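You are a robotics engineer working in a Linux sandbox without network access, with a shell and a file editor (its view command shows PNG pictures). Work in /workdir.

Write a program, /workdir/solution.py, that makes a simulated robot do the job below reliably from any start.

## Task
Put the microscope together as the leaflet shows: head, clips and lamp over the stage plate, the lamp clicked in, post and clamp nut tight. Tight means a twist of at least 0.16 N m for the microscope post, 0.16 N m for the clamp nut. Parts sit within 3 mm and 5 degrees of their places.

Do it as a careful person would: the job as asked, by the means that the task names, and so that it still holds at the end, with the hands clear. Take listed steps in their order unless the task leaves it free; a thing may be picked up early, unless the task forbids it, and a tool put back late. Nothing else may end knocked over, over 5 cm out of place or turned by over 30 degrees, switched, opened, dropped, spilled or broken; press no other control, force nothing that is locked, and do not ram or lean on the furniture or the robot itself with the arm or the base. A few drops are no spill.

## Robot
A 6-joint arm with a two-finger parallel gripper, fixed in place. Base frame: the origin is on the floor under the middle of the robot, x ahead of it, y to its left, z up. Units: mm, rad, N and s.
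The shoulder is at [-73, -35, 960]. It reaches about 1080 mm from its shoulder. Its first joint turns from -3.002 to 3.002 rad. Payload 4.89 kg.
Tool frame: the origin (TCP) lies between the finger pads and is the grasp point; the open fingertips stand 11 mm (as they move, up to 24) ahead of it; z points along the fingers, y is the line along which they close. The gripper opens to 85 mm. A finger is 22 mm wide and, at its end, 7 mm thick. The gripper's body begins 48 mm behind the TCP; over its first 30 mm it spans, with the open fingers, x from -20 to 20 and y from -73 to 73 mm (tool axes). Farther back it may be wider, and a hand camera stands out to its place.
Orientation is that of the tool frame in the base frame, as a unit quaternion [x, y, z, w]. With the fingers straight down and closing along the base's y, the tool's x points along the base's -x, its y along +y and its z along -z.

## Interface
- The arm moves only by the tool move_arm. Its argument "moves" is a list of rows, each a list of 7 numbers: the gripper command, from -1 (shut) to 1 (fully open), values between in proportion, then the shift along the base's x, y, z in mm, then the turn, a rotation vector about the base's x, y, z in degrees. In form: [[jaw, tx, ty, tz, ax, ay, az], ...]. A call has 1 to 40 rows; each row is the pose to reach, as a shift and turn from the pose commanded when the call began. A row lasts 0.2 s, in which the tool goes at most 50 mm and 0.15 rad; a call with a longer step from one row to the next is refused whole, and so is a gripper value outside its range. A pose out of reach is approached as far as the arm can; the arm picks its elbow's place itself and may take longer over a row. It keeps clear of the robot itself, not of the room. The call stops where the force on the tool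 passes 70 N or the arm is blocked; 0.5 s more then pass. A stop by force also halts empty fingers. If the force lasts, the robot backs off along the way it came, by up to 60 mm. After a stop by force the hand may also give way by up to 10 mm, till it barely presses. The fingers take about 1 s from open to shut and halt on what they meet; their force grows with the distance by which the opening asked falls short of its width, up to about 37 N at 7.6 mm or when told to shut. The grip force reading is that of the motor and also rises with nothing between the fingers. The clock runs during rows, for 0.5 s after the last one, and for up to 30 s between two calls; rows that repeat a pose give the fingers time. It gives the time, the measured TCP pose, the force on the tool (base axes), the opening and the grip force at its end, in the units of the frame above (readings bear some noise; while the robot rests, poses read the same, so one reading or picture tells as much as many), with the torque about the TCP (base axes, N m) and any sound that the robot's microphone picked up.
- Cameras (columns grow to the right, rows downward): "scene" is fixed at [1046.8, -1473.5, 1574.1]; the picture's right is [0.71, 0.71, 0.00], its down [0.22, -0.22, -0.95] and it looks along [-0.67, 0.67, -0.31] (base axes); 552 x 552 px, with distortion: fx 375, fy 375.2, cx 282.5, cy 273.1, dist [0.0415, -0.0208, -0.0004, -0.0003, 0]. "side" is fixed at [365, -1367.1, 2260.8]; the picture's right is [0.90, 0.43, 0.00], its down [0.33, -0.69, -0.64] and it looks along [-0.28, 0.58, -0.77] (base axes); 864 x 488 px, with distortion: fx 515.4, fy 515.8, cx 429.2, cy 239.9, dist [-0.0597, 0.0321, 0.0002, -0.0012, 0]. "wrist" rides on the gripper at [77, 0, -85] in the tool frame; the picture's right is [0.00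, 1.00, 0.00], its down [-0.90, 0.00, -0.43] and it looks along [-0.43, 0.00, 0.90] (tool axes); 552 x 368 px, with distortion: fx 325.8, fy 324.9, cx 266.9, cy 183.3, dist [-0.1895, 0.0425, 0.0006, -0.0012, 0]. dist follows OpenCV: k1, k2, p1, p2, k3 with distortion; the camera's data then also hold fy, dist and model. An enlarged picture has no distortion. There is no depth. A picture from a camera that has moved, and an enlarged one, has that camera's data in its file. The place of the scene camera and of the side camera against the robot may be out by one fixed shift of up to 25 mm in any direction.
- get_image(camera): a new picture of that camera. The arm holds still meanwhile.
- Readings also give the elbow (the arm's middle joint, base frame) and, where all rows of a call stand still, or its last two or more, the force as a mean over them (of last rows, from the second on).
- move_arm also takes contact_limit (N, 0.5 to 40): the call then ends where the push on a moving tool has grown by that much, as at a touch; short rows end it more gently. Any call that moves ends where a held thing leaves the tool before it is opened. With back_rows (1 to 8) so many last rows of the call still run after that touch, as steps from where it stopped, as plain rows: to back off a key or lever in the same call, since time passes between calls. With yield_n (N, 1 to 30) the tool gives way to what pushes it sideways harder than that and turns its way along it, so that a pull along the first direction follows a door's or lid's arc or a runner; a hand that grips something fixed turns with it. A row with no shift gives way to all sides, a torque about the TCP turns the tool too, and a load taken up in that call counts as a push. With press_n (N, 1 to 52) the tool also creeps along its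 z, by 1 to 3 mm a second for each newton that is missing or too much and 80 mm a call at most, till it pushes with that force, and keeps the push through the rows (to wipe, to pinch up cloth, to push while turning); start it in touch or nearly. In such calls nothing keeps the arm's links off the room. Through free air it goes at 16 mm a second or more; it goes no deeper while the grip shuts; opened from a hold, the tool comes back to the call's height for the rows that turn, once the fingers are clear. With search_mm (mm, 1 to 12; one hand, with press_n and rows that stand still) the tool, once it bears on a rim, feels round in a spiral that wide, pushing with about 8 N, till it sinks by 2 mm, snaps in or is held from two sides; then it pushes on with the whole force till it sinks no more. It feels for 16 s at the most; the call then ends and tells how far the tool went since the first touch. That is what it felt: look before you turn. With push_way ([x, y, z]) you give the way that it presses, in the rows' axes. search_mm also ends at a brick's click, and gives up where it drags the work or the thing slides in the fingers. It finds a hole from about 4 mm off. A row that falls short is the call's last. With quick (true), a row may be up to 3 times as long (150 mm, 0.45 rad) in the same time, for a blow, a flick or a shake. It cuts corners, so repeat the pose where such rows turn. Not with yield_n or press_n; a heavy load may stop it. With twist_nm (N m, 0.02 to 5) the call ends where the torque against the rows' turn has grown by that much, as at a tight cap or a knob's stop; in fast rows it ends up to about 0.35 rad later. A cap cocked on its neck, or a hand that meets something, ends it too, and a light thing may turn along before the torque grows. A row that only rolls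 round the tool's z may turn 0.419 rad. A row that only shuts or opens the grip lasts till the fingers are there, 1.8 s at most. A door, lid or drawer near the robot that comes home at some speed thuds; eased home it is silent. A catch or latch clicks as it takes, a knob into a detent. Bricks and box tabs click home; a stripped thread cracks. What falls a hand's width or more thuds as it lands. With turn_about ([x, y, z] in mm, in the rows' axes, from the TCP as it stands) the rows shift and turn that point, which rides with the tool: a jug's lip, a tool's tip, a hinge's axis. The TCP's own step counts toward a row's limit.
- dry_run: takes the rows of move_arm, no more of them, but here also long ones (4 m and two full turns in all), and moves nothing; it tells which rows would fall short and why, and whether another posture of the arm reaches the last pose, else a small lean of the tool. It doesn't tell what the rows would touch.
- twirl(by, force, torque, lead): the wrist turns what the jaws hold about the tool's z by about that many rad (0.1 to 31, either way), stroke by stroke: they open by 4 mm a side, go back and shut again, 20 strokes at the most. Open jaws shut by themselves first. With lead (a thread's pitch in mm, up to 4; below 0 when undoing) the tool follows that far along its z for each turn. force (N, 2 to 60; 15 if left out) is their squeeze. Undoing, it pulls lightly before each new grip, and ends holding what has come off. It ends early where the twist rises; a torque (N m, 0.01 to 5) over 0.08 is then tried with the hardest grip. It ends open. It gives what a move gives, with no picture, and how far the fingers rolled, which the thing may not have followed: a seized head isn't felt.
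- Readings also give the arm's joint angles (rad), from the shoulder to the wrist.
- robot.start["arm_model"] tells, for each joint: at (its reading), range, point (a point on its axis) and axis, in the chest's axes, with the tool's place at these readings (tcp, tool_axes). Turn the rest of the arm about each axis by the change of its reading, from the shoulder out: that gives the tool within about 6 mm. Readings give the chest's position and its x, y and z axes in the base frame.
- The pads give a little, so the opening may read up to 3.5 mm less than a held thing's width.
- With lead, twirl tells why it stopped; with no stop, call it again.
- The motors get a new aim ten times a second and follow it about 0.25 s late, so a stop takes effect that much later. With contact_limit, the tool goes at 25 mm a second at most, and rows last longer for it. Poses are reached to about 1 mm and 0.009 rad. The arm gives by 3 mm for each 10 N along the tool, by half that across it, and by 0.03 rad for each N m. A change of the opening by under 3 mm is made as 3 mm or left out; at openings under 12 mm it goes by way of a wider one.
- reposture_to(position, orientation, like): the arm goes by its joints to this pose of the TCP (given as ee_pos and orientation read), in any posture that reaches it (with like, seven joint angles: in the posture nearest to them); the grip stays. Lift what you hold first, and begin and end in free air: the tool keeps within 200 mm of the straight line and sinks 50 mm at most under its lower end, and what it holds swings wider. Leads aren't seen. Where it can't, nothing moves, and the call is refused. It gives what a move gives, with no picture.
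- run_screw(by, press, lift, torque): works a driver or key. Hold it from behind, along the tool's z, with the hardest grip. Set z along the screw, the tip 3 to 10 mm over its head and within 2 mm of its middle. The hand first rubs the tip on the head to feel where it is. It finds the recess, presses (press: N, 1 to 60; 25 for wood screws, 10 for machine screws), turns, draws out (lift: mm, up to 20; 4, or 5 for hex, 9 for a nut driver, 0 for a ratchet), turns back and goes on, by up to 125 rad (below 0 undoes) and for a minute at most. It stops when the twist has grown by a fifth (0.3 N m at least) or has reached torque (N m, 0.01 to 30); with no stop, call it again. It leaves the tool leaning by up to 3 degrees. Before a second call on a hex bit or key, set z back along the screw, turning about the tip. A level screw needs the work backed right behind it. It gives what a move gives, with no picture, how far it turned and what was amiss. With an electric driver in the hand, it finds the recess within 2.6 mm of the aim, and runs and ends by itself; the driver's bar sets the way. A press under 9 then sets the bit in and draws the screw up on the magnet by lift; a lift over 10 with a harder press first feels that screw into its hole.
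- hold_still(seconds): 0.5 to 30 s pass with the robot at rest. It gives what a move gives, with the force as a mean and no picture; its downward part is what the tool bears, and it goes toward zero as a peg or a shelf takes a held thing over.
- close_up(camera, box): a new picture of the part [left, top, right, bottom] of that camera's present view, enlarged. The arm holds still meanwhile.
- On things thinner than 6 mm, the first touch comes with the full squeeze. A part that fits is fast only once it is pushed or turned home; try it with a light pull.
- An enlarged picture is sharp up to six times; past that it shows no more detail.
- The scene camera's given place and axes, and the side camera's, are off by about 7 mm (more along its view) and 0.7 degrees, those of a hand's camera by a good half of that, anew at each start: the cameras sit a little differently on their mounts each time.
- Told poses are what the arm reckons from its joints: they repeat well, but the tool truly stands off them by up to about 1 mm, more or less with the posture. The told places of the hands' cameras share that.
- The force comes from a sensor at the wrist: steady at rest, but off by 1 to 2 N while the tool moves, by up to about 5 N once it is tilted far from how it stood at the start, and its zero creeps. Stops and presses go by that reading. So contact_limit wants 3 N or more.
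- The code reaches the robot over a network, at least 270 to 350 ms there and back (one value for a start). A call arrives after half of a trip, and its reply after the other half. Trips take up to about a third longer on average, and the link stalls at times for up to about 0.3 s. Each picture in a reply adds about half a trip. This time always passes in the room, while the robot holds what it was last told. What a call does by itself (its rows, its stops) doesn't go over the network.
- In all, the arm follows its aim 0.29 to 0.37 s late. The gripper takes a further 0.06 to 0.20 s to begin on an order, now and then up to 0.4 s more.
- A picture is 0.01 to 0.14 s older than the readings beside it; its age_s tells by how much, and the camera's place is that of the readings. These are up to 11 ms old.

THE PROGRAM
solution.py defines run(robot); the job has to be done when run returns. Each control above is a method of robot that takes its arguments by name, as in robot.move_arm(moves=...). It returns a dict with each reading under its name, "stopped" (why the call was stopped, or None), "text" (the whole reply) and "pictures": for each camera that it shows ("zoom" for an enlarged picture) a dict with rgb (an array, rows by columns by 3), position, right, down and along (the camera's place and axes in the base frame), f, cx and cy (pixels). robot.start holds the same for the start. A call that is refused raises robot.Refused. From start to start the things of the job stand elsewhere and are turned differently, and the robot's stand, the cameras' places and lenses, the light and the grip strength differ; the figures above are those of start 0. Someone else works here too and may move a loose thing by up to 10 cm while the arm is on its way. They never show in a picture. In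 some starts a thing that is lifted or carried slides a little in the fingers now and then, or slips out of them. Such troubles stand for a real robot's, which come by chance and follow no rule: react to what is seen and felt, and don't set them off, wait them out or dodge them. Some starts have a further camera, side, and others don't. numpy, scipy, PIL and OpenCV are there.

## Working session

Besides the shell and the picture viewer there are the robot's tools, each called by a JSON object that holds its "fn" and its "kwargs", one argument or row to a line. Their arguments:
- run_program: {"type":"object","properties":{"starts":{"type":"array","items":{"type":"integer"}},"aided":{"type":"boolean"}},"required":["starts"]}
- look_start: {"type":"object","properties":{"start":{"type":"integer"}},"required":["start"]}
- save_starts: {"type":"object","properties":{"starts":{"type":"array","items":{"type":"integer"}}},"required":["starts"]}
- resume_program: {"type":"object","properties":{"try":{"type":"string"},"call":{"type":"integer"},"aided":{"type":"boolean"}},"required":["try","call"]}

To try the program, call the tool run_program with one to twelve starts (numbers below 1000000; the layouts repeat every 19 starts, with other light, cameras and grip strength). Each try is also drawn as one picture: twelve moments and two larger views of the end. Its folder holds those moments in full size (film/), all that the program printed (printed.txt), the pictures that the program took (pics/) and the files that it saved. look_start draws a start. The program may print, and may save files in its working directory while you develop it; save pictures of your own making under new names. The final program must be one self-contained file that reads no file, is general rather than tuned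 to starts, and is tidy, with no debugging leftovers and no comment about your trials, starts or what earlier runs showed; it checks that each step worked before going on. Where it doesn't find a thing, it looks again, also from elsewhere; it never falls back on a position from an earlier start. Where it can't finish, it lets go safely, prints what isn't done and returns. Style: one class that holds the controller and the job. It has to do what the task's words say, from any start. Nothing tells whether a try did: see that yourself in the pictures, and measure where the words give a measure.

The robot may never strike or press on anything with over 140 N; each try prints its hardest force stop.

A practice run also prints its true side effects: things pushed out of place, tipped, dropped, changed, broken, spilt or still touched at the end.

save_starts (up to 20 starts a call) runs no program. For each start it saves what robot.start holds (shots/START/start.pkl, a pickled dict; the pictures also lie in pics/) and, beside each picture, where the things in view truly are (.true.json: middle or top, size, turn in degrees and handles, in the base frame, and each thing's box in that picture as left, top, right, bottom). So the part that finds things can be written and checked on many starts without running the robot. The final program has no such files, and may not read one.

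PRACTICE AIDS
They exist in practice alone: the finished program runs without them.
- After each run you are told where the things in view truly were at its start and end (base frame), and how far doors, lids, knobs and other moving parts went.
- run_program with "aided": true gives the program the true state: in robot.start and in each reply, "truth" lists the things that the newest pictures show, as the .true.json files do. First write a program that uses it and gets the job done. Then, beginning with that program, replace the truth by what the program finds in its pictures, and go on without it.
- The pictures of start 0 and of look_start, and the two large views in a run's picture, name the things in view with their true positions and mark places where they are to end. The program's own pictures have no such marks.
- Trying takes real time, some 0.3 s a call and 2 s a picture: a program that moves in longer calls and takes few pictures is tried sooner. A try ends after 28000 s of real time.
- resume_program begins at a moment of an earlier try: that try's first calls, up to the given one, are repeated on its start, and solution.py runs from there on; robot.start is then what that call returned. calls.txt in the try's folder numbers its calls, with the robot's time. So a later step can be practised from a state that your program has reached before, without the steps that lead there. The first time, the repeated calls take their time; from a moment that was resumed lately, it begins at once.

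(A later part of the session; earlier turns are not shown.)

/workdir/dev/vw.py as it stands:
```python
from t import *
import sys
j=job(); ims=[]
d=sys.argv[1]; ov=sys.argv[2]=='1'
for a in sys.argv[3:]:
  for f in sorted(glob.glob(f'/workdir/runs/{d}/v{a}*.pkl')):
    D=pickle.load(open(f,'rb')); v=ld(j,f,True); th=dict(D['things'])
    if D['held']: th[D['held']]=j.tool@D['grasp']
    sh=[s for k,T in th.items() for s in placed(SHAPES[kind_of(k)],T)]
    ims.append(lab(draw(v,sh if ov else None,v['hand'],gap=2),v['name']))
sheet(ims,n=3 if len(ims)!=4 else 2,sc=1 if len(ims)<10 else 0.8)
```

View /workdir/pics/m2.png

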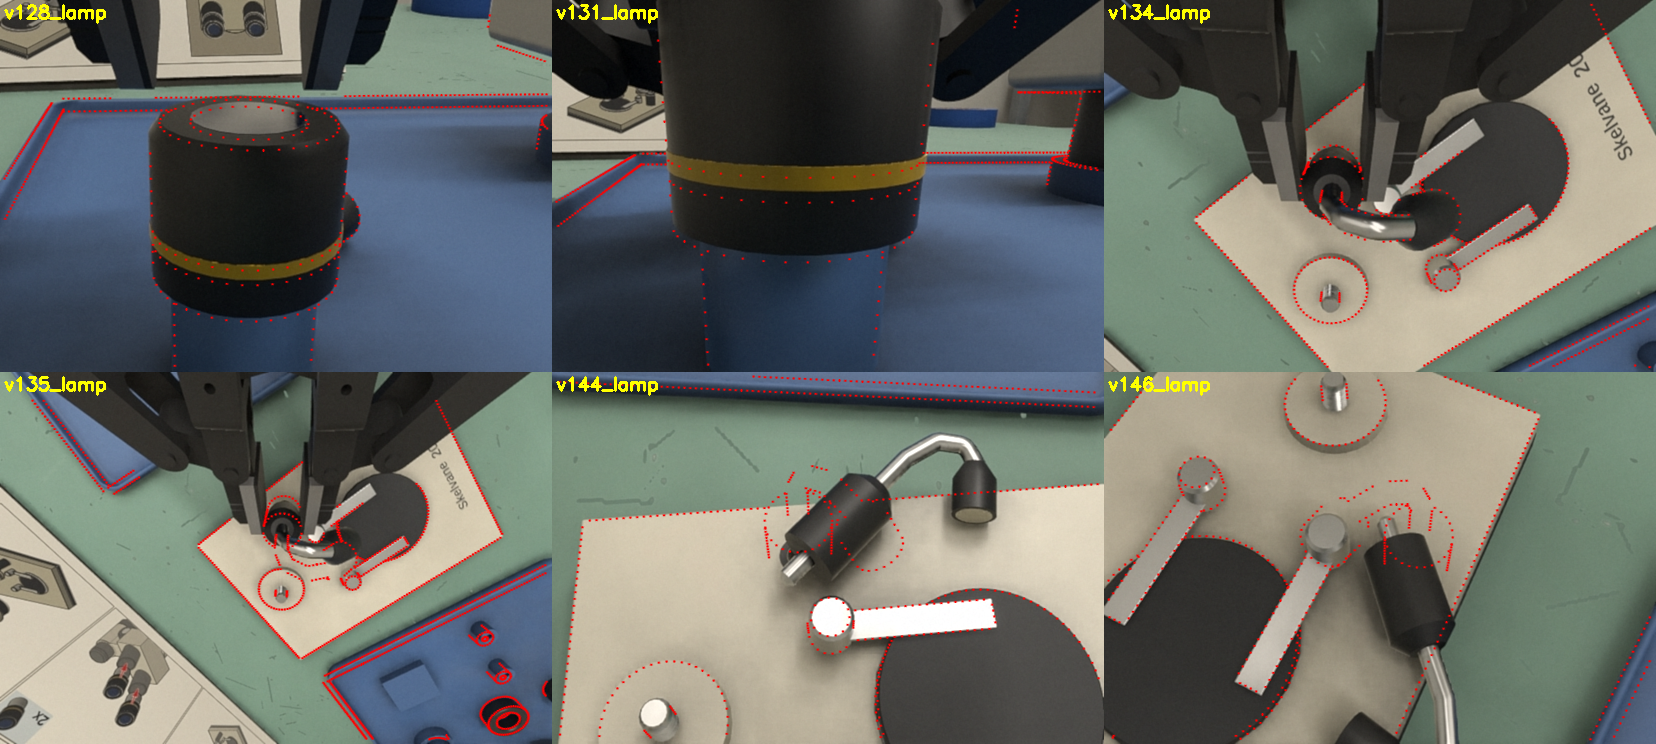

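View /workdir/pics/m1.png

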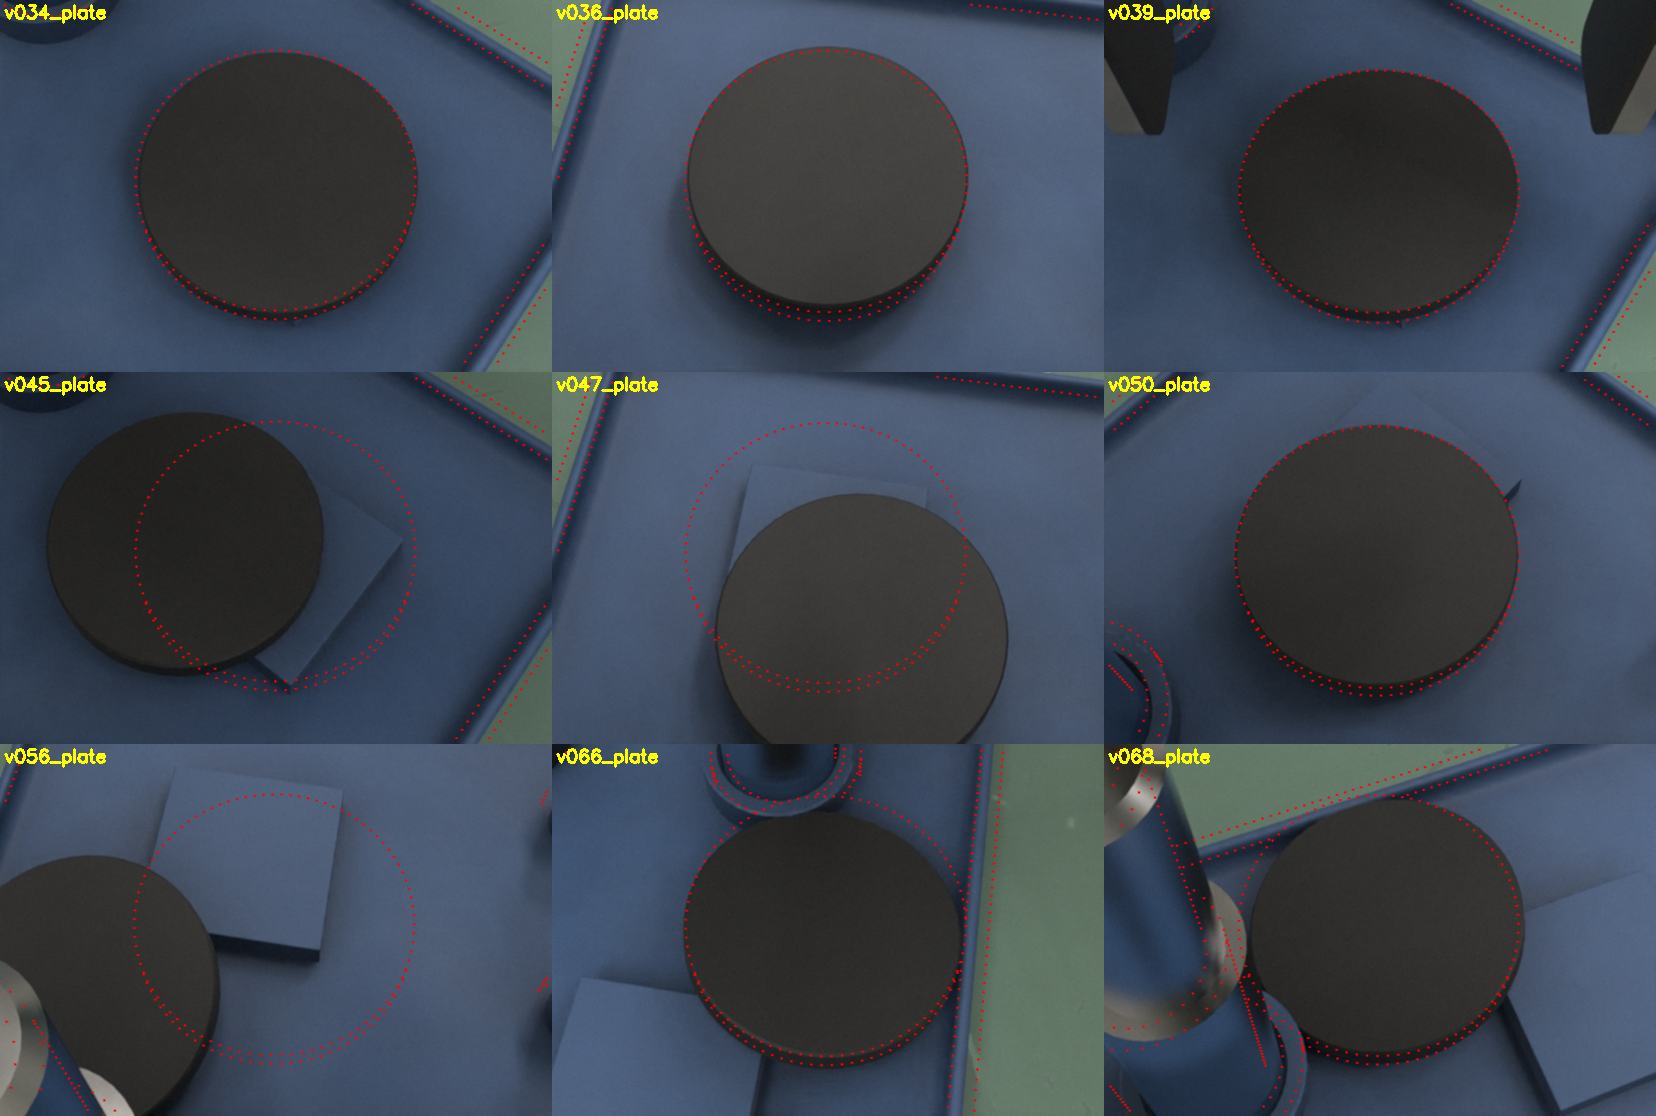

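```bash
cd /workdir/dev; sed -n '/lamp$/,$p' /workdir/runs/015_start35/log.txt | cut -c1-170 | head -120
```

```text
== [103] t=227 lamp
[109] measure lamp 0.57 [ 0.8 -0.2 -0.3] [ 0.6 -0.1 -1.4] at [646.2 107.3 753.1] tilt 87
[113] measure head 0.79 [-0.1  0.3  0.3] [ 0.4 -0.   0.2] at [599.7  42.1 796.4] tilt 0
[113] plan head floor cost 1.0 lean (0 0) w 50 held 26.0 play 6 6
[116] before head 0.76 [ 0.1 -0.2  0. ] [-0.1 -0.1 -0. ] at [599.5  42.1 796.4] tilt 0
[117] down head 0.00 [-0.  -0.1 -0.5] [ 0.2 -0.4  0.3] F=[-0.3  0.9 -0.6]
[119] shut head 0.76 [-0.2  0.1  0.6] [-0.1  0.1  0.1] w=50.2
[122] grasp head 0.68 [ 0.4 -0.3 -1.4] [ 0.5 -0.4  0.1] w=50.2
[123] touch head 1.31 [ 0.5 -0.2  1.3] [-0.  -0.   0.4] F=[ 0.1 -0.1 -3.3]
[130] measure lamp 0.60 [-0.2 -0.1  0. ] [-0.2 -0.2  1.9] at [646.3 107.3 753.1] tilt 88
[130] plan lamp floor cost 2.1 lean (5 8) w 18 held 16.0 play 6 6
[133] before lamp 0.56 [0.2 3.2 2.7] [ 4.5 -4.1  2.3] at [647.7 105.6 752.2] tilt 92
[134] down lamp 0.00 [-0.3  0.1 -0.9] [ 0.   0.2 -0. ] F=[ 1.2  0.2 -0.4]
[136] shut lamp 0.05 [ 1.   0.1 21.1] [-0.1 20.   0.6] w=17.5
[139] grasp lamp 0.67 [ -0.8   0.  -21.1] [  0.  -19.9  -1.2] w=17.5
[140] touch lamp 22.33 [22.2  2.3 -1.7] [-0.5  9.4 -0.2] F=[ 0.7  0.1 -1.6]
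[142] grasp lamp 0.36 [-7.2 -0.7 -3.8] [-0.9  5.3 -0.2] w=17.5
[143] touch lamp 23.50 [23.3  3.   7.1] [-0.2  3.9  0.7] F=[ 0.7  0.4 -1.6]
[145] grasp lamp 0.25 [  5.9  -0.7 -12.6] [ -0.1 -31.2   1. ] w=17.5
lamp: it does not lie in the fingers as it should
[154] measure lamp 0.60 [-20.7  -3.5 -12.1] [-1.6 -2.   0.6] at [635.7 110.5 752.6] tilt 89
[154] plan lamp floor cost 2.2 lean (7 8) w 18 held 16.0 play 6 6
[157] before lamp 0.50 [ 0.5 -0.3  0.8] [-0.8 -1.9 -0.1] at [636.6 110.2 752.3] tilt 91
[158] down lamp 0.00 [-0.7  0.4  0.6] [0.  0.3 0.1] F=[0.2 0.6 0.4]
[160] shut lamp 0.12 [2.1 0.1 7. ] [-0.  28.  -0.5] w=17.5
[163] grasp lamp 0.64 [-1.6 -0.  -7. ] [ -0.2 -28.1   0.1] w=17.5
[164] touch lamp 13.92 [14.   0.4  0.2] [-0.9  5.7 -0. ] F=[ 1.5  0.2 -2.2]
[166] grasp lamp 0.47 [-2.7 -0.3  1.7] [-0.1 -6.6  1.3] w=17.5
[167] touch lamp 14.18 [14.1  1.3  0. ] [-0.7  3.  -0.4] F=[ 2.4  0.3 -1.4]
[169] grasp lamp 0.37 [ 2.  -0.4 -3.2] [ 0.6 -7.6  1.2] w=17.5
[170] touch lamp 17.71 [17.6  1.9  0.4] [-1.5  5.6 -0.8] F=[ 2.5  0.  -2.5]
lamp: it does not go into its place
[180] measure lamp 0.29 [-20.3   1.1  -9.2] [9.3 3.4 2.3] at [624.9 114.2 753.4] tilt 87
[186] search lamp 0.47  at [625.6 116.5 752.5] tilt 87
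[190] measure lamp 0.68 [0.3 0.2 0.1] [ 1.2 -2.7  3. ] at [625.6 116.8 752.1] tilt 90
[190] plan lamp floor cost 2.3 lean (15 15) w 18 held 16.5 play 6 6
[193] before lamp 0.49 [-5.1 -0.9  1.3] [-1.2  1.9  3. ] at [627.1 116.7 748.5] tilt 88
[194] down lamp 0.00 [-0.5 -0.2  0.4] [-0.2  0.3 -0. ] F=[-0.1  0.   1. ]
[196] shut lamp 0.08 [-1.6  0.  -2.8] [ -0.  -22.   -0.2] w=17.5
[199] grasp lamp 0.59 [2.5 0.1 2.2] [ 0.  21.9 -0.1] w=17.5
[200] touch lamp 7.22 [ 7.2  0.5 -0.6] [-0.1  0.1  0. ] F=[0. 0. 1.]
[202] grasp lamp 0.47 [ 1.   0.1 -1.7] [-0.1 10.4  1.3] w=17.5
[203] touch lamp 11.77 [11.8  0.8  0.1] [-0.  -0.1 -0.4] F=[-0.5  0.   0.3]
[205] grasp lamp 0.44 [0.5 0.3 2.6] [-0.2 13.4 -0.4] w=17.5
[206] touch lamp 13.80 [13.7  1.3 -0.8] [ 0.  -0.1  0.3] F=[-0.6 -0.8  2. ]
lamp: it does not go into its place
[216] measure lamp 0.27 [-36.7   3.3  13.8] [12.1  3.8 -2.7] at [632.5 114.  753.1] tilt 91
[222] search lamp 0.36  at [634.  113.5 748.3] tilt 83
[226] measure lamp 0.64 [ 8.3 -4.2 -1.8] [-2.8 -7.7 -5.8] at [631.8 116.  752. ] tilt 91
[226] plan lamp floor cost 2.2 lean (9 8) w 18 held 16.0 play 6 6
[229] before lamp 0.48 [-0.3 -1.6  0.2] [-1.7 -0.   1.9] at [632.2 116.9 752. ] tilt 91
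[230] down lamp 0.00 [-0.6 -0.4  0.8] [-0.2  0.2  0.2] F=[-0.4  0.   0.5]
[232] shut lamp 0.55 [ 0.1 -0.3 -0.2] [ 0.1 -1.2  1.1] w=17.5
[235] grasp lamp 0.69 [ 0.2  0.5 -0.2] [-0.1 -0.6 -1.4] w=17.5
[236] touch lamp 0.68 [ 0.7 -0.4 -0.6] [-0.2 -0.3  0.3] F=[1.1 0.  0.4]
[243] measure lamp 0.58 [ 0.3  0.2 -0.1] [ 0.3 -0.5  1. ] at [520.4 501.9 752.5] tilt 91
[243] plan lamp goal cost 5.7 lean (46 45) w 18 held 11.0 play 6 6
[246] before lamp 0.77 [-0.5 -0.1 -0. ] [ 0.2  0.4 -0.8] at [520.6 501.9 752. ] tilt 90
[247] down lamp 0.00 [0.1 0.2 0.3] [-0.1 -0.1  0.2] F=[ 2.6  0.2 -1.6]
[249] shut lamp 0.72 [ 0.3 -0.   0.4] [ 0.1  0.2 -0.5] w=17.5
[252] grasp lamp 0.76 [-0.   0.   0.1] [-0.2 -0.   0. ] w=17.5
[253] base foot 0.92 [ 0.2  0.1 -0. ] [-0.  -0.  -0.2] at [595.1 339.5 758.5] tilt 0
[254] touch lamp 7.76 [ 0.4 -0.1  7.8] [ 0.1 -0.3 -0.3] F=[ 2.5 -2.1 -3.1]
   [255] w=17.5 F=[0.7 8.6 4.6] the tool went since the first touch: [-1.2, 0.9, -1.2]
[255] felt lamp 0.96 [-1.  -0.6  1. ] [ 0.   2.6 -2.7] F=[0.7 8.6 4.6]
   [256] w=17.5 F=[-3.2  8.8 24.4] heard: snap
[256] pressed lamp -0.50 [-0.4 -0.7 -0.5] [ 0.2  3.3 -2.6] F=[-3.2  8.8 24.4]
[263] measure lamp 0.82 GOAL [ 0.  -0.6 -0.3] [-0.  -0.2 -4.5]
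[263] plan lamp goal cost 1.3 lean (0 0) w 18 held 22.5 play 6 6
[266] before lamp 0.84 [ 0.1  1.3 -1.4] [ 0.7  0.1 -0.3] at [609.9 303.4 785.1] tilt 1
[267] down lamp 0.00 [ 0.2 -0.1 -0.4] [-0.2  0.   0.2] F=[-0.3 -0.2 -0.3]
[269] shut lamp 0.71 [ 0.3  0.3 -0.6] [-0.6  0.2  0.6] w=17.9
[270] pressed lamp -0.39 [ 0.  -0.5 -0.4] [ 0.  -0.2 -4.6] F=[-7.8 -2.9 26.8]
[271] pressed lamp -0.49 [ 0.  -0.5 -0.5] [ 0.  -0.2 -4.6] F=[-10.2  -3.4  36.4]
[278] measure lamp 0.81 GOAL [ 0.  -0.5 -0.5] [ 0.  -0.2 -4.6]
[278] plan lamp goal cost 1.3 lean (0 0) w 18 held 22.0 play 6 6
[281] before lamp 0.80 [ 0.3  1.6 -1.4] [ 0.8 -0.1  0.2] at [610.  303.1 784.8] tilt 1
[282] down lamp 0.00 [-0.2 -0.4 -0.3] [-0.1 -0.1  0.1] F=[0.  0.4 0.2]
[284] shut lamp 0.72 [ 0.1  0.3 -0.5] [-0.4  0.2  0.5] w=17.9
[285] pressed lamp -0.63 [ 0.4 -0.5 -0.6] [-0.  -0.1 -4.5] F=[-6.7 -1.7 25.3]
[286] pressed lamp -0.63 [ 0.4 -0.5 -0.6] [-0.  -0.1 -4.5] F=[-8.9 -2.4 34.3]
[293] measure lamp 0.82 GOAL [-0.  -0.5 -0.2] [-0.  -0.1 -4.6]
[293] plan lamp goal cost 1.3 lean (0 0) w 18 held 22.5 play 6 6
[296] before lamp 0.81 [ 0.1  1.3 -1.3] [ 0.6  0.2 -0.2] at [609.9 303.3 785.3] tilt 1
[297] down lamp 0.00 [-0.1 -0.6 -0.6] [-0.1  0.   0.4] F=[-0.1  0.3 -0.5]
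[299] shut lamp 0.71 [ 0.4  0.3 -0.7] [-0.5  0.2  0.4] w=17.9
[300] pressed lamp -0.41 [ 0.3 -0.4 -0.4] [ 0.  -0.1 -4.6] F=[-6.3 -1.9 27.3]
[301] pressed lamp -0.41 [ 0.3 -0.4 -0.4] [ 0.  -0.1 -4.6] F=[-8.7 -2.8 36.4]
[308] measure lamp 0.82 GOAL [ 0.2 -0.4 -0.3] [-0.  -0.2 -4.6]
[308] plan lamp goal cost 1.3 lean (0 0) w 18 held 22.5 play 6 6
[311] before lamp 0.81 [-0.   0.8 -1. ] [ 0.5  0.4 -0.2] at [609.7 303.5 785.6] tilt 1
[312] down lamp 0.00 [ 0.2 -0.1  0.3] [-0.1 -0.1 -0.2] F=[ 0.4 -0.1  0. ]
[314] shut lamp 0.66 [ 0.7  0.3 -0.6] [-0.6  0.1  0.6] w=17.9
[315] pressed lamp -0.44 [ 0.2 -0.3 -0.4] [ 0.1 -0.1 -4.6] F=[-6.  -2.4 25. ]
[316] pressed lamp -0.44 [ 0.2 -0.3 -0.4] [ 0.1 -0.1 -4.6] F=[-9.4 -3.3 36.5]
[323] measure lamp 0.79 GOAL [-0.1 -0.5 -0.3] [ 0.  -0.1 -4.7]
[323] plan lamp goal cost 1.3 lean (0 0) w 18 held 22.5 play 6 6
[326] before lamp 0.79 [ 0.4  1.5 -1.4] [ 0.8 -0.1  0.1] at [610.  303.2 785.1] tilt 1
[327] down lamp 0.00 [-0.4 -0.   0.1] [ 0.  -0.1 -0.1] F=[ 0.8  0.1 -0.4]
[329] shut lamp 0.69 [ 0.5  0.3 -0.8] [-0.5  0.2  0.5] w=17.9
[330] pressed lamp -0.37 [ 0.1 -0.4 -0.4] [ 0.  -0.1 -4.6] F=[-6.2 -2.1 25.3]
[331] pressed lamp -0.47 [ 0.  -0.3 -0.5] [ 0.1  0.  -4.6] F=[-9.3 -2.5 36.5]
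[338] measure lamp 0.80 GOAL [ 0.1 -0.5 -0.3] [-0.1 -0.2 -4.7]
[338] plan lamp goal cost 1.3 lean (0 0) w 18 held 22.5 play 6 6
[341] before lamp 0.83 [-0.   1.2 -1. ] [ 0.6  0.2 -0.1] at [609.9 303.4 785.5] tilt 1
[342] down lamp 0.00 [ 0.5  0.3 -0.4] [ 0.  -0.1  0.2] F=[1.1 0.1 0. ]
[344] shut lamp 0.68 [ 0.2  0.2 -0.7] [-0.6  0.2  0.6] w=17.9
[345] pressed lamp -0.39 [ 0.2 -0.3 -0.4] [ 0.1 -0.2 -4.7] F=[-6.4 -2.1 25. ]
[346] pressed lamp -0.50 [ 0.1 -0.3 -0.5] [ 0.1 -0.1 -4.5] F=[-9.1 -3.2 36.5]
[353] measure lamp 0.83 GOAL [ 0.1 -0.5 -0.3] [-0.1 -0.2 -4.6]
[353] plan lamp goal cost 1.3 lean (0 0) w 18 held 22.5 play 6 6
[356] before lamp 0.83 [ 0.2  1.5 -1.5] [ 0.8  0.1 -0. ] at [610.  303.1 785. ] tilt 1
[357] down lamp 0.00 [-0.2 -0.2 -0.3] [-0.3  0.1 -0.1] F=[ 0.   0.2 -0.5]
[359] shut lamp 0.58 [ 0.   0.2 -0.4] [-0.1  0.1  0.8] w=17.9
[360] pressed lamp -0.40 [ 0.2 -0.4 -0.4] [-0.  -0.2 -4.5] F=[-6.9 -1.5 27.1]
[361] pressed lamp -0.40 [ 0.2 -0.4 -0.4] [-0.  -0.2 -4.5] F=[-9.6 -2.3 35.8]
[368] measure lamp 0.81 GOAL [-0.  -0.3 -0.3] [-0.  -0.1 -4.6]
[368] plan lamp goal cost 1.3 lean (0 0) w 18 held 22.5 play 6 6
[371] before lamp 0.80 [ 0.1  1.1 -0.9] [ 0.6  0.2 -0.3] at [609.9 303.3 785.6] tilt 1
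[372] down lamp 0.00 [0.3 0.1 0.2] [0.1 0.1 0. ] F=[-0.3  0.2 -0.3]
```

```bash
cd /workdir/dev; sed -n '/lamp$/,$p' /workdir/runs/015_start28/log.txt | cut -c1-150 | grep -v "\] \(before\|down\) "
```

```text
== [102] t=228 lamp
[108] measure lamp 0.61 [ 1.5 -0.2  0.3] [ 0.9 -1.8  0.7] at [484.  522.8 752. ] tilt 91
[108] plan lamp goal cost 5.6 lean (46 45) w 18 held 11.0 play 6 6
[114] shut lamp 0.57 [-0.6  0.6  2.3] [-0.2  4.  -0.7] w=17.6
[117] grasp lamp 0.56 [-0.7 -0.1  1. ] [0.  0.5 0.1] w=17.6
[118] base foot 0.63 [ 0.6 -0.5 -0. ] [-0.   0.   0.3] at [322.  731.  758.8] tilt 1
[119] touch lamp 6.92 [-0.2 -0.4  6.9] [-0.3  0.1  0.2] F=[-0.2 -0.9  1.5]
   [120] w=17.6 F=[ 0.8 -1.1  3.2] the tool went since the first touch: [-0.5, 1.8, -0.2] | stopped in row 8: it sank and bears again, or is held from
[120] felt lamp -0.19 [-3.  -1.1 -0.2] [0.7 0.3 1.6] F=[ 0.8 -1.1  3.2]
   [121] w=17.6 F=[-3.7 -2.9 26.3] heard: snap
[121] pressed lamp -1.62 [-3.5 -0.3 -1.6] [0.9 1.6 1.7] F=[-3.7 -2.9 26.3]
[128] measure lamp 0.81 GOAL [-0.5  0.1 -0.7] [-0.3 -0.  -2.6]
== [128] t=298 post
[134] measure post 0.80 [ 0.3  0.6 -2.3] [-0.  -0.1 -0.1] at [180.8 923.3 809.7] tilt 0
[134] plan post floor cost 1.2 lean (8 8) w 20 held 32.0 play 6 6
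[140] shut post 0.69 [ 0.5  0.3 -0.2] [-0.1  0.4  0. ] w=19.6
[143] grasp post 0.76 [ 0.  -0.  -0.3] [ 0.  -0.4 -0. ] w=19.6
[144] touch post -1.03 [ 0.7 -0.3 -1. ] [-0.  -0.1 -0. ] F=[-0.1  0.   1. ]
[151] measure post 0.86 [-1.  -0.3  0.1] [-0.2  0.3 -1.5] at [159.8 781.9 809.6] tilt 0
[151] plan post goal cost 0.9 lean (0 1) w 20 held 31.5 play 6 6
[157] shut post 0.70 [ 0.4  0.3 -1. ] [ 0.2 -0.3  0.2] w=20.0
[160] grasp post 0.79 [-0.1  0.  -0. ] [-0.  -0.1 -0. ] w=20.0
[161] base foot 0.98 [-0.4  0.1 -0. ] [-0.  0.  0.] at [321.7 732.  758.8] tilt 1
[162] touch post 3.43 [ 0.9 -0.1  3.4] [ 0.2 -0.2 -0.1] F=[ 1.2 -0.1 -0.5]
   [163] w=30.8 F=[ 0.7 -0.2  0.7] fingers rolled: 18.151 | strokes: 7
[163] twirl post 1.23 [-1.4 -0.8  2.2] [  0.5  -0.1 140.2] F=[ 0.7 -0.2  0.7]
   [164] w=30.1 F=[1.4 0.1 0.5] fingers rolled: 6.65 | strokes: 5 | stopped: the twist at the wrist rose to the torque asked for
[164] twirl post 0.54 [-0.6 -0.4  2.9] [-0.4 -0.4 -0.2] F=[1.4 0.1 0.5]
[170] measure post 0.79 GOAL [-0.3  0.4 -1. ] [-0.3  0.4  3.6]
== [170] t=492 ring
[176] measure ring 0.89 [-0.3 -0.6 -1.3] [ 0.1  0.1 -0.1] at [142.  881.5 750.8] tilt 0
[176] plan ring goal cost 1.8 lean (0 1) w 36 held 10.0 play 6 6
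[182] shut ring 0.75 [1.  0.5 0.4] [ 0.2 -1.1 -0. ] w=36.0
[185] grasp ring 0.73 [-0.2  0.   0.2] [-0.1 -0.4 -0. ] w=36.0
[186] base foot 0.95 [-0.4  0.3 -0. ] [-0.  -0.  -0.1] at [321.8 732.2 758.8] tilt 1
[187] touch ring 48.25 [ 0.4 -0.1 48.3] [-0.2 -0.2 -0.1] F=[ 1.8 -0.3  1.1]
   [188] w=36.0 F=[1.  0.  2.6] the tool went since the first touch: [1.6, 0.4, -48.0] | stopped in row 8: it sank and bears again, or is held from tw
[188] felt ring 0.54 [ 0.8 -0.2  0.5] [ 0.6  0.4 -0.1] F=[1.  0.  2.6]
[195] measure ring 0.94 GOAL [0.3 0.5 0. ] [-0.   0.8 96.1]
== [195] t=549 arm
[201] measure arm 0.76 [-0.6 -0.4 -1.9] [0.1 0.2 0.1] at [ 84.6 947.5 763.6] tilt 0
[201] plan arm goal cost 4.3 lean (23 22) w 67 held 8.0 play 6 6
[207] shut arm 0.72 [ 0.6  0.3 -0.1] [-0.3 -0.3 -0.1] w=66.8
[210] grasp arm 0.76 [ 0.1 -0.  -0.1] [0.1 0.1 0.1] w=66.8
[211] base foot 0.92 [-1.3 -0.3  0. ] [-0.  -0.  -0.2] at [320.8 732.5 758.8] tilt 1
[212] touch arm -0.44 [ 0.8  1.2 -0.4] [ 0.4 -0.1 -0.2] F=[ 3.4 -0.6  0.5]
[219] measure arm 0.72 GOAL [ 0.9  1.  -1. ] [ 0.3  0.  -0.1]
== [219] t=602 nut
[223] measure nut 0.87 [ 0.1 -0.  -2.1] [-0.  -0.1 -0. ] at [ 90.7 833.2 753.2] tilt 0
[223] plan nut goal cost 1.5 lean (0 1) w 30 held 12.5 play 6 6
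[229] shut nut 0.83 [ 0.3  0.4 -0.3] [0.3 0.4 0.2] w=29.2
[232] grasp nut 0.76 [-0.1  0.   0. ] [-0.1 -0.3  0. ] w=29.2
[233] base foot 0.98 [-0.4  0.2 -0. ] [-0.  -0.  -0.1] at [321.8 732.2 758.8] tilt 1
[234] touch nut 6.38 [ 0.9 -0.6  6.4] [ 0.3 -0.5  0.1] F=[ 3.6  1.6 -2.9]
   [235] w=43.9 F=[ 1.8 -0.2  0. ] fingers rolled: 18.151 | strokes: 7
[235] twirl nut 6.48 [-1.1 -0.9 -0.1] [  0.9  -0.  139.5] F=[ 1.8 -0.2  0. ]
   [236] w=43.9 F=[ 1.5 -0.5  0.4] fingers rolled: 15.708 | strokes: 6
[236] twirl nut 4.58 [-1.5 -0.6  1.8] [  0.9   0.5 139.1] F=[ 1.5 -0.5  0.4]
   [237] w=43.9 F=[1.6 0.  0.1] fingers rolled: 7.994 | strokes: 5 | stopped: the twist at the wrist rose to the torque asked for
[237] twirl nut 3.90 [-1.2 -1.1  2.5] [-1.   1.  25.4] F=[1.6 0.  0.1]
[243] measure nut 0.81 GOAL [ 0.5  0.9 -0.7] [-0.   0.   0.7]
== [243] t=830 head
[247] measure arm 0.68 GOAL [ 0.9  1.1 -0.2] [ 0.   0.2 -2.5]
[253] measure head 0.71 [ 0.5  0.6 -0.7] [-0.  -0.4 -0.2] at [556.9 550.5 796.3] tilt 0
[253] plan head goal cost 1.6 lean (0 1) w 50 held 15.0 play 6 6
[259] shut head 0.67 [0.4 0.1 0.3] [ 0.8 -0.7  0.3] w=50.0
[262] grasp head 0.68 [-0.1 -0.1  0.1] [ 0.1  0.1 -0.2] w=50.0
[263] base arm 0.64 [ 0.2 -0.4 -0. ] [-0.   0.  -0.1] at [328.1 740.3 868. ] tilt 1
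[264] touch head 0.26 [0.3 0.2 0.3] [ 0.3 -0.3  0.3] F=[ 1.9  0.  -2.1]
[271] measure head 0.72 GOAL [-0.1  0.1  0.1] [0.2 0.1 0. ]
== [271] t=897 eyepiece 1
[275] measure head 0.71 GOAL [0.  0.1 0.1] [0.2 0.2 0. ]
[281] measure eyepiece 1 0.91 [ 0.2  0.3 -0.8] [-0.1  0.   0.1] at [482.4 648.7 767.4] tilt 0
[281] plan eyepiece 1 goal cost 1.4 lean (7 18) w 29 held 20.0 play 6 6
[287] shut eyepiece 1 0.82 [0.8 0.4 0.1] [ 0.2 -0.1  0.4] w=28.8
[290] grasp eyepiece 1 0.87 [ 0.  0. -0.] [-0.1 -0.  -0.1] w=28.8
[291] base head 0.67 [-0.3  0.   0. ] [ 0.  -0.  -0.1] at [301.  715.9 888.5] tilt 1
[292] touch eyepiece 1 1.65 [ 0.4 -0.1  1.7] [-0.   0.2  0.1] F=[0.  0.8 0.7]
[299] measure eyepiece 1 0.86 GOAL [0.1 0.6 1. ] [-0.1  0.3 90.2]
== [299] t=953 eyepiece 2
[303] measure head 0.69 GOAL [-0.3  0.1  0.3] [0.1 0.4 0.1]
[307] measure eyepiece 2 0.90 [-0.1  0.8 -1.4] [-0.1  0.  -0.1] at [399.6 604.9 767.1] tilt 0
[307] plan eyepiece 2 goal cost 1.3 lean (7 18) w 29 held 20.0 play 6 6
[313] shut eyepiece 2 0.84 [0.8 0.4 0.2] [ 0.1 -0.1  0.1] w=28.8
[316] grasp eyepiece 2 0.83 [ 0. -0. -0.] [ 0.  -0.1  0. ] w=28.8
[317] base head 0.72 [-0.4  0.5 -0. ] [0.  0.  0.3] at [301.3 716.4 888.6] tilt 1
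[318] touch eyepiece 2 1.26 [0.9 1.  1.3] [ 0.3  0.1 -0.1] F=[-0.4 -0.5  4.1]
[325] measure eyepiece 2 0.85 GOAL [-0.7  1.   1.2] [ 0.1  0.3 90.4]
```

```bash
cd /workdir/dev; python3 vw.py 015_start35 1 122 126 128 130 133 136 139 142 160; grep -n "head" /workdir/runs/015_start35/log.txt | head; tail -30 /workdir/runs/015_start35/printed.txt | cut -c1-400
```

```text
35:[113] measure head 0.79 [-0.1  0.3  0.3] [ 0.4 -0.   0.2] at [599.7  42.1 796.4] tilt 0
36:[113] plan head floor cost 1.0 lean (0 0) w 50 held 26.0 play 6 6
37:[116] before head 0.76 [ 0.1 -0.2  0. ] [-0.1 -0.1 -0. ] at [599.5  42.1 796.4] tilt 0
38:[117] down head 0.00 [-0.  -0.1 -0.5] [ 0.2 -0.4  0.3] F=[-0.3  0.9 -0.6]
39:[119] shut head 0.76 [-0.2  0.1  0.6] [-0.1  0.1  0.1] w=50.2
40:[122] grasp head 0.68 [ 0.4 -0.3 -1.4] [ 0.5 -0.4  0.1] w=50.2
41:[123] touch head 1.31 [ 0.5 -0.2  1.3] [-0.  -0.   0.4] F=[ 0.1 -0.1 -3.3]
156:Stopped: the lamp could not be fitted. Not done: lamp, post, ring, arm, nut, head, eyepiece 1, eyepiece 2.
lamp: it does not lie in the fingers as it should
lamp: it does not go into its place
lamp: it does not go into its place
Stopped: the lamp could not be fitted. Not done: lamp, post, ring, arm, nut, head, eyepiece 1, eyepiece 2.
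```

View /workdir/pics/m1.png

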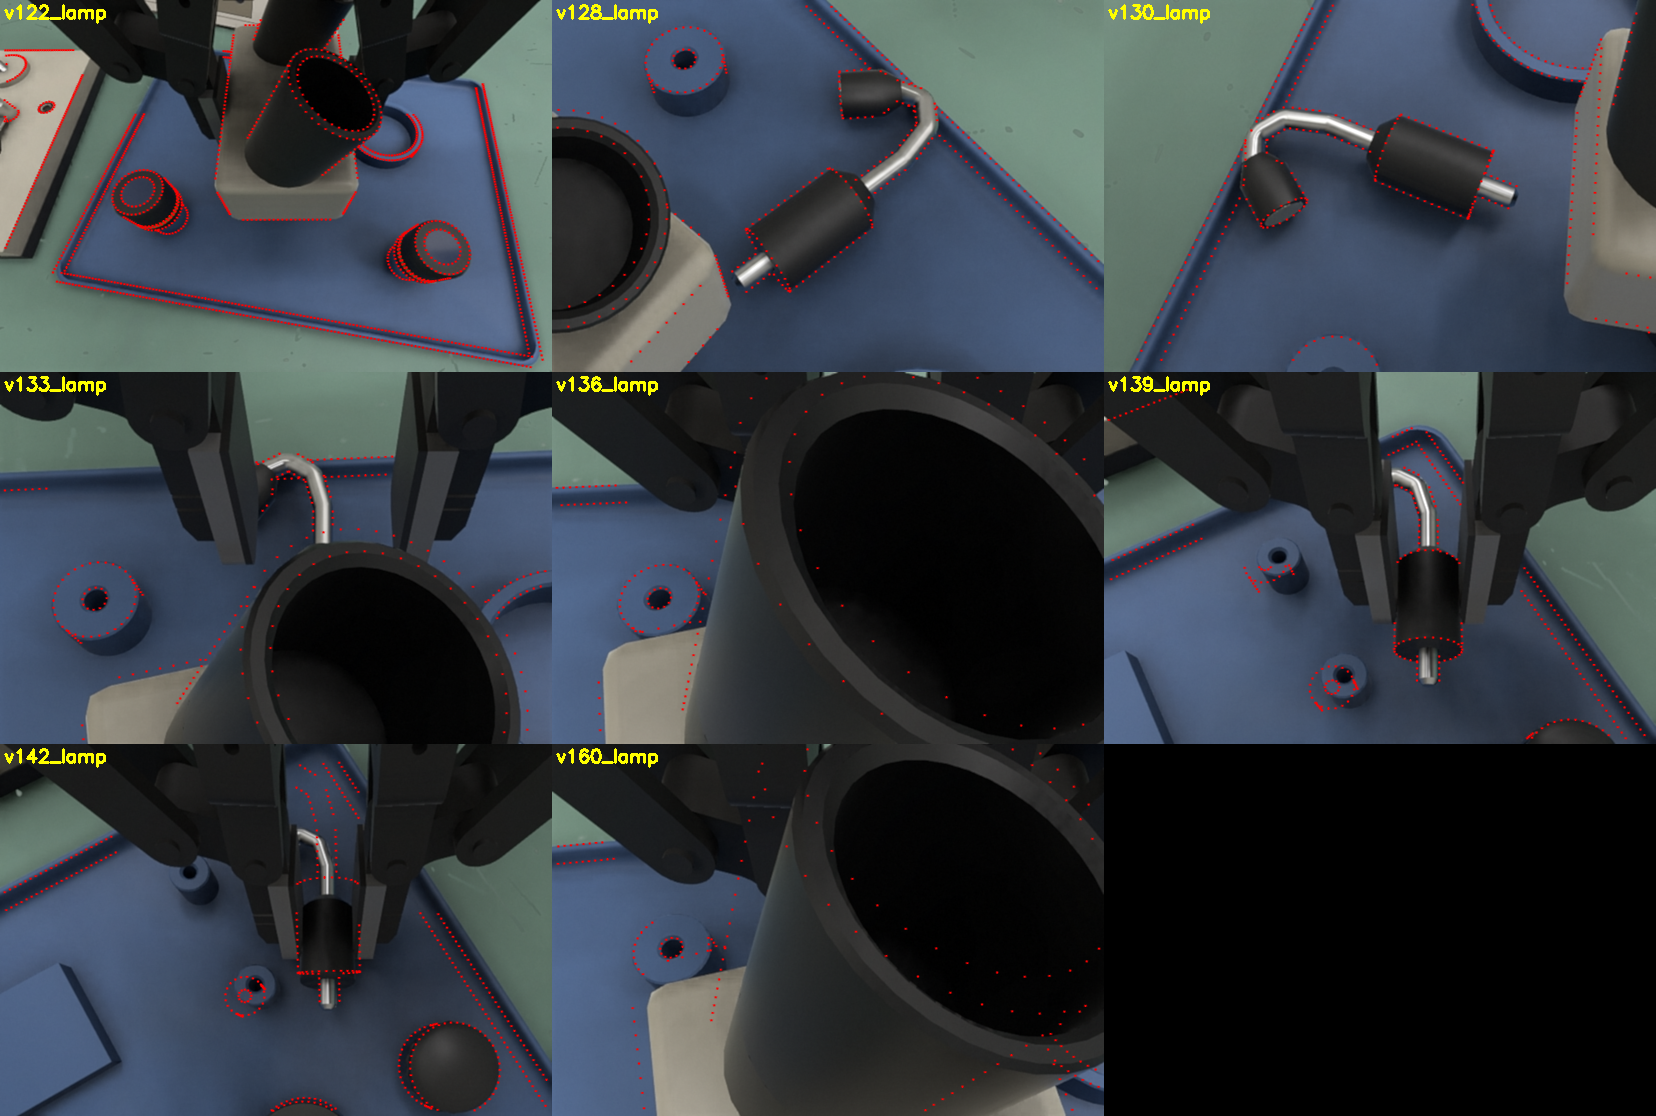

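```bash
cd /workdir/dev; python3 vw.py 015_start35 1 157 178 180 184 190 193 196 214 216 224 229 232; grep -n "heard\|stopped" /workdir/runs/015_start35/log.txt | cut -c1-200 | head -20
```

```text
30:   [96] w=12.2 F=[-0.5  0.1  0.8] the tool went since the first touch: [1.4, -0.4, -9.5] | stopped in row 8: it sank and bears again, or is held from two sides; the commanded pose is now the measur
98:   [256] w=17.5 F=[-3.2  8.8 24.4] heard: snap
```

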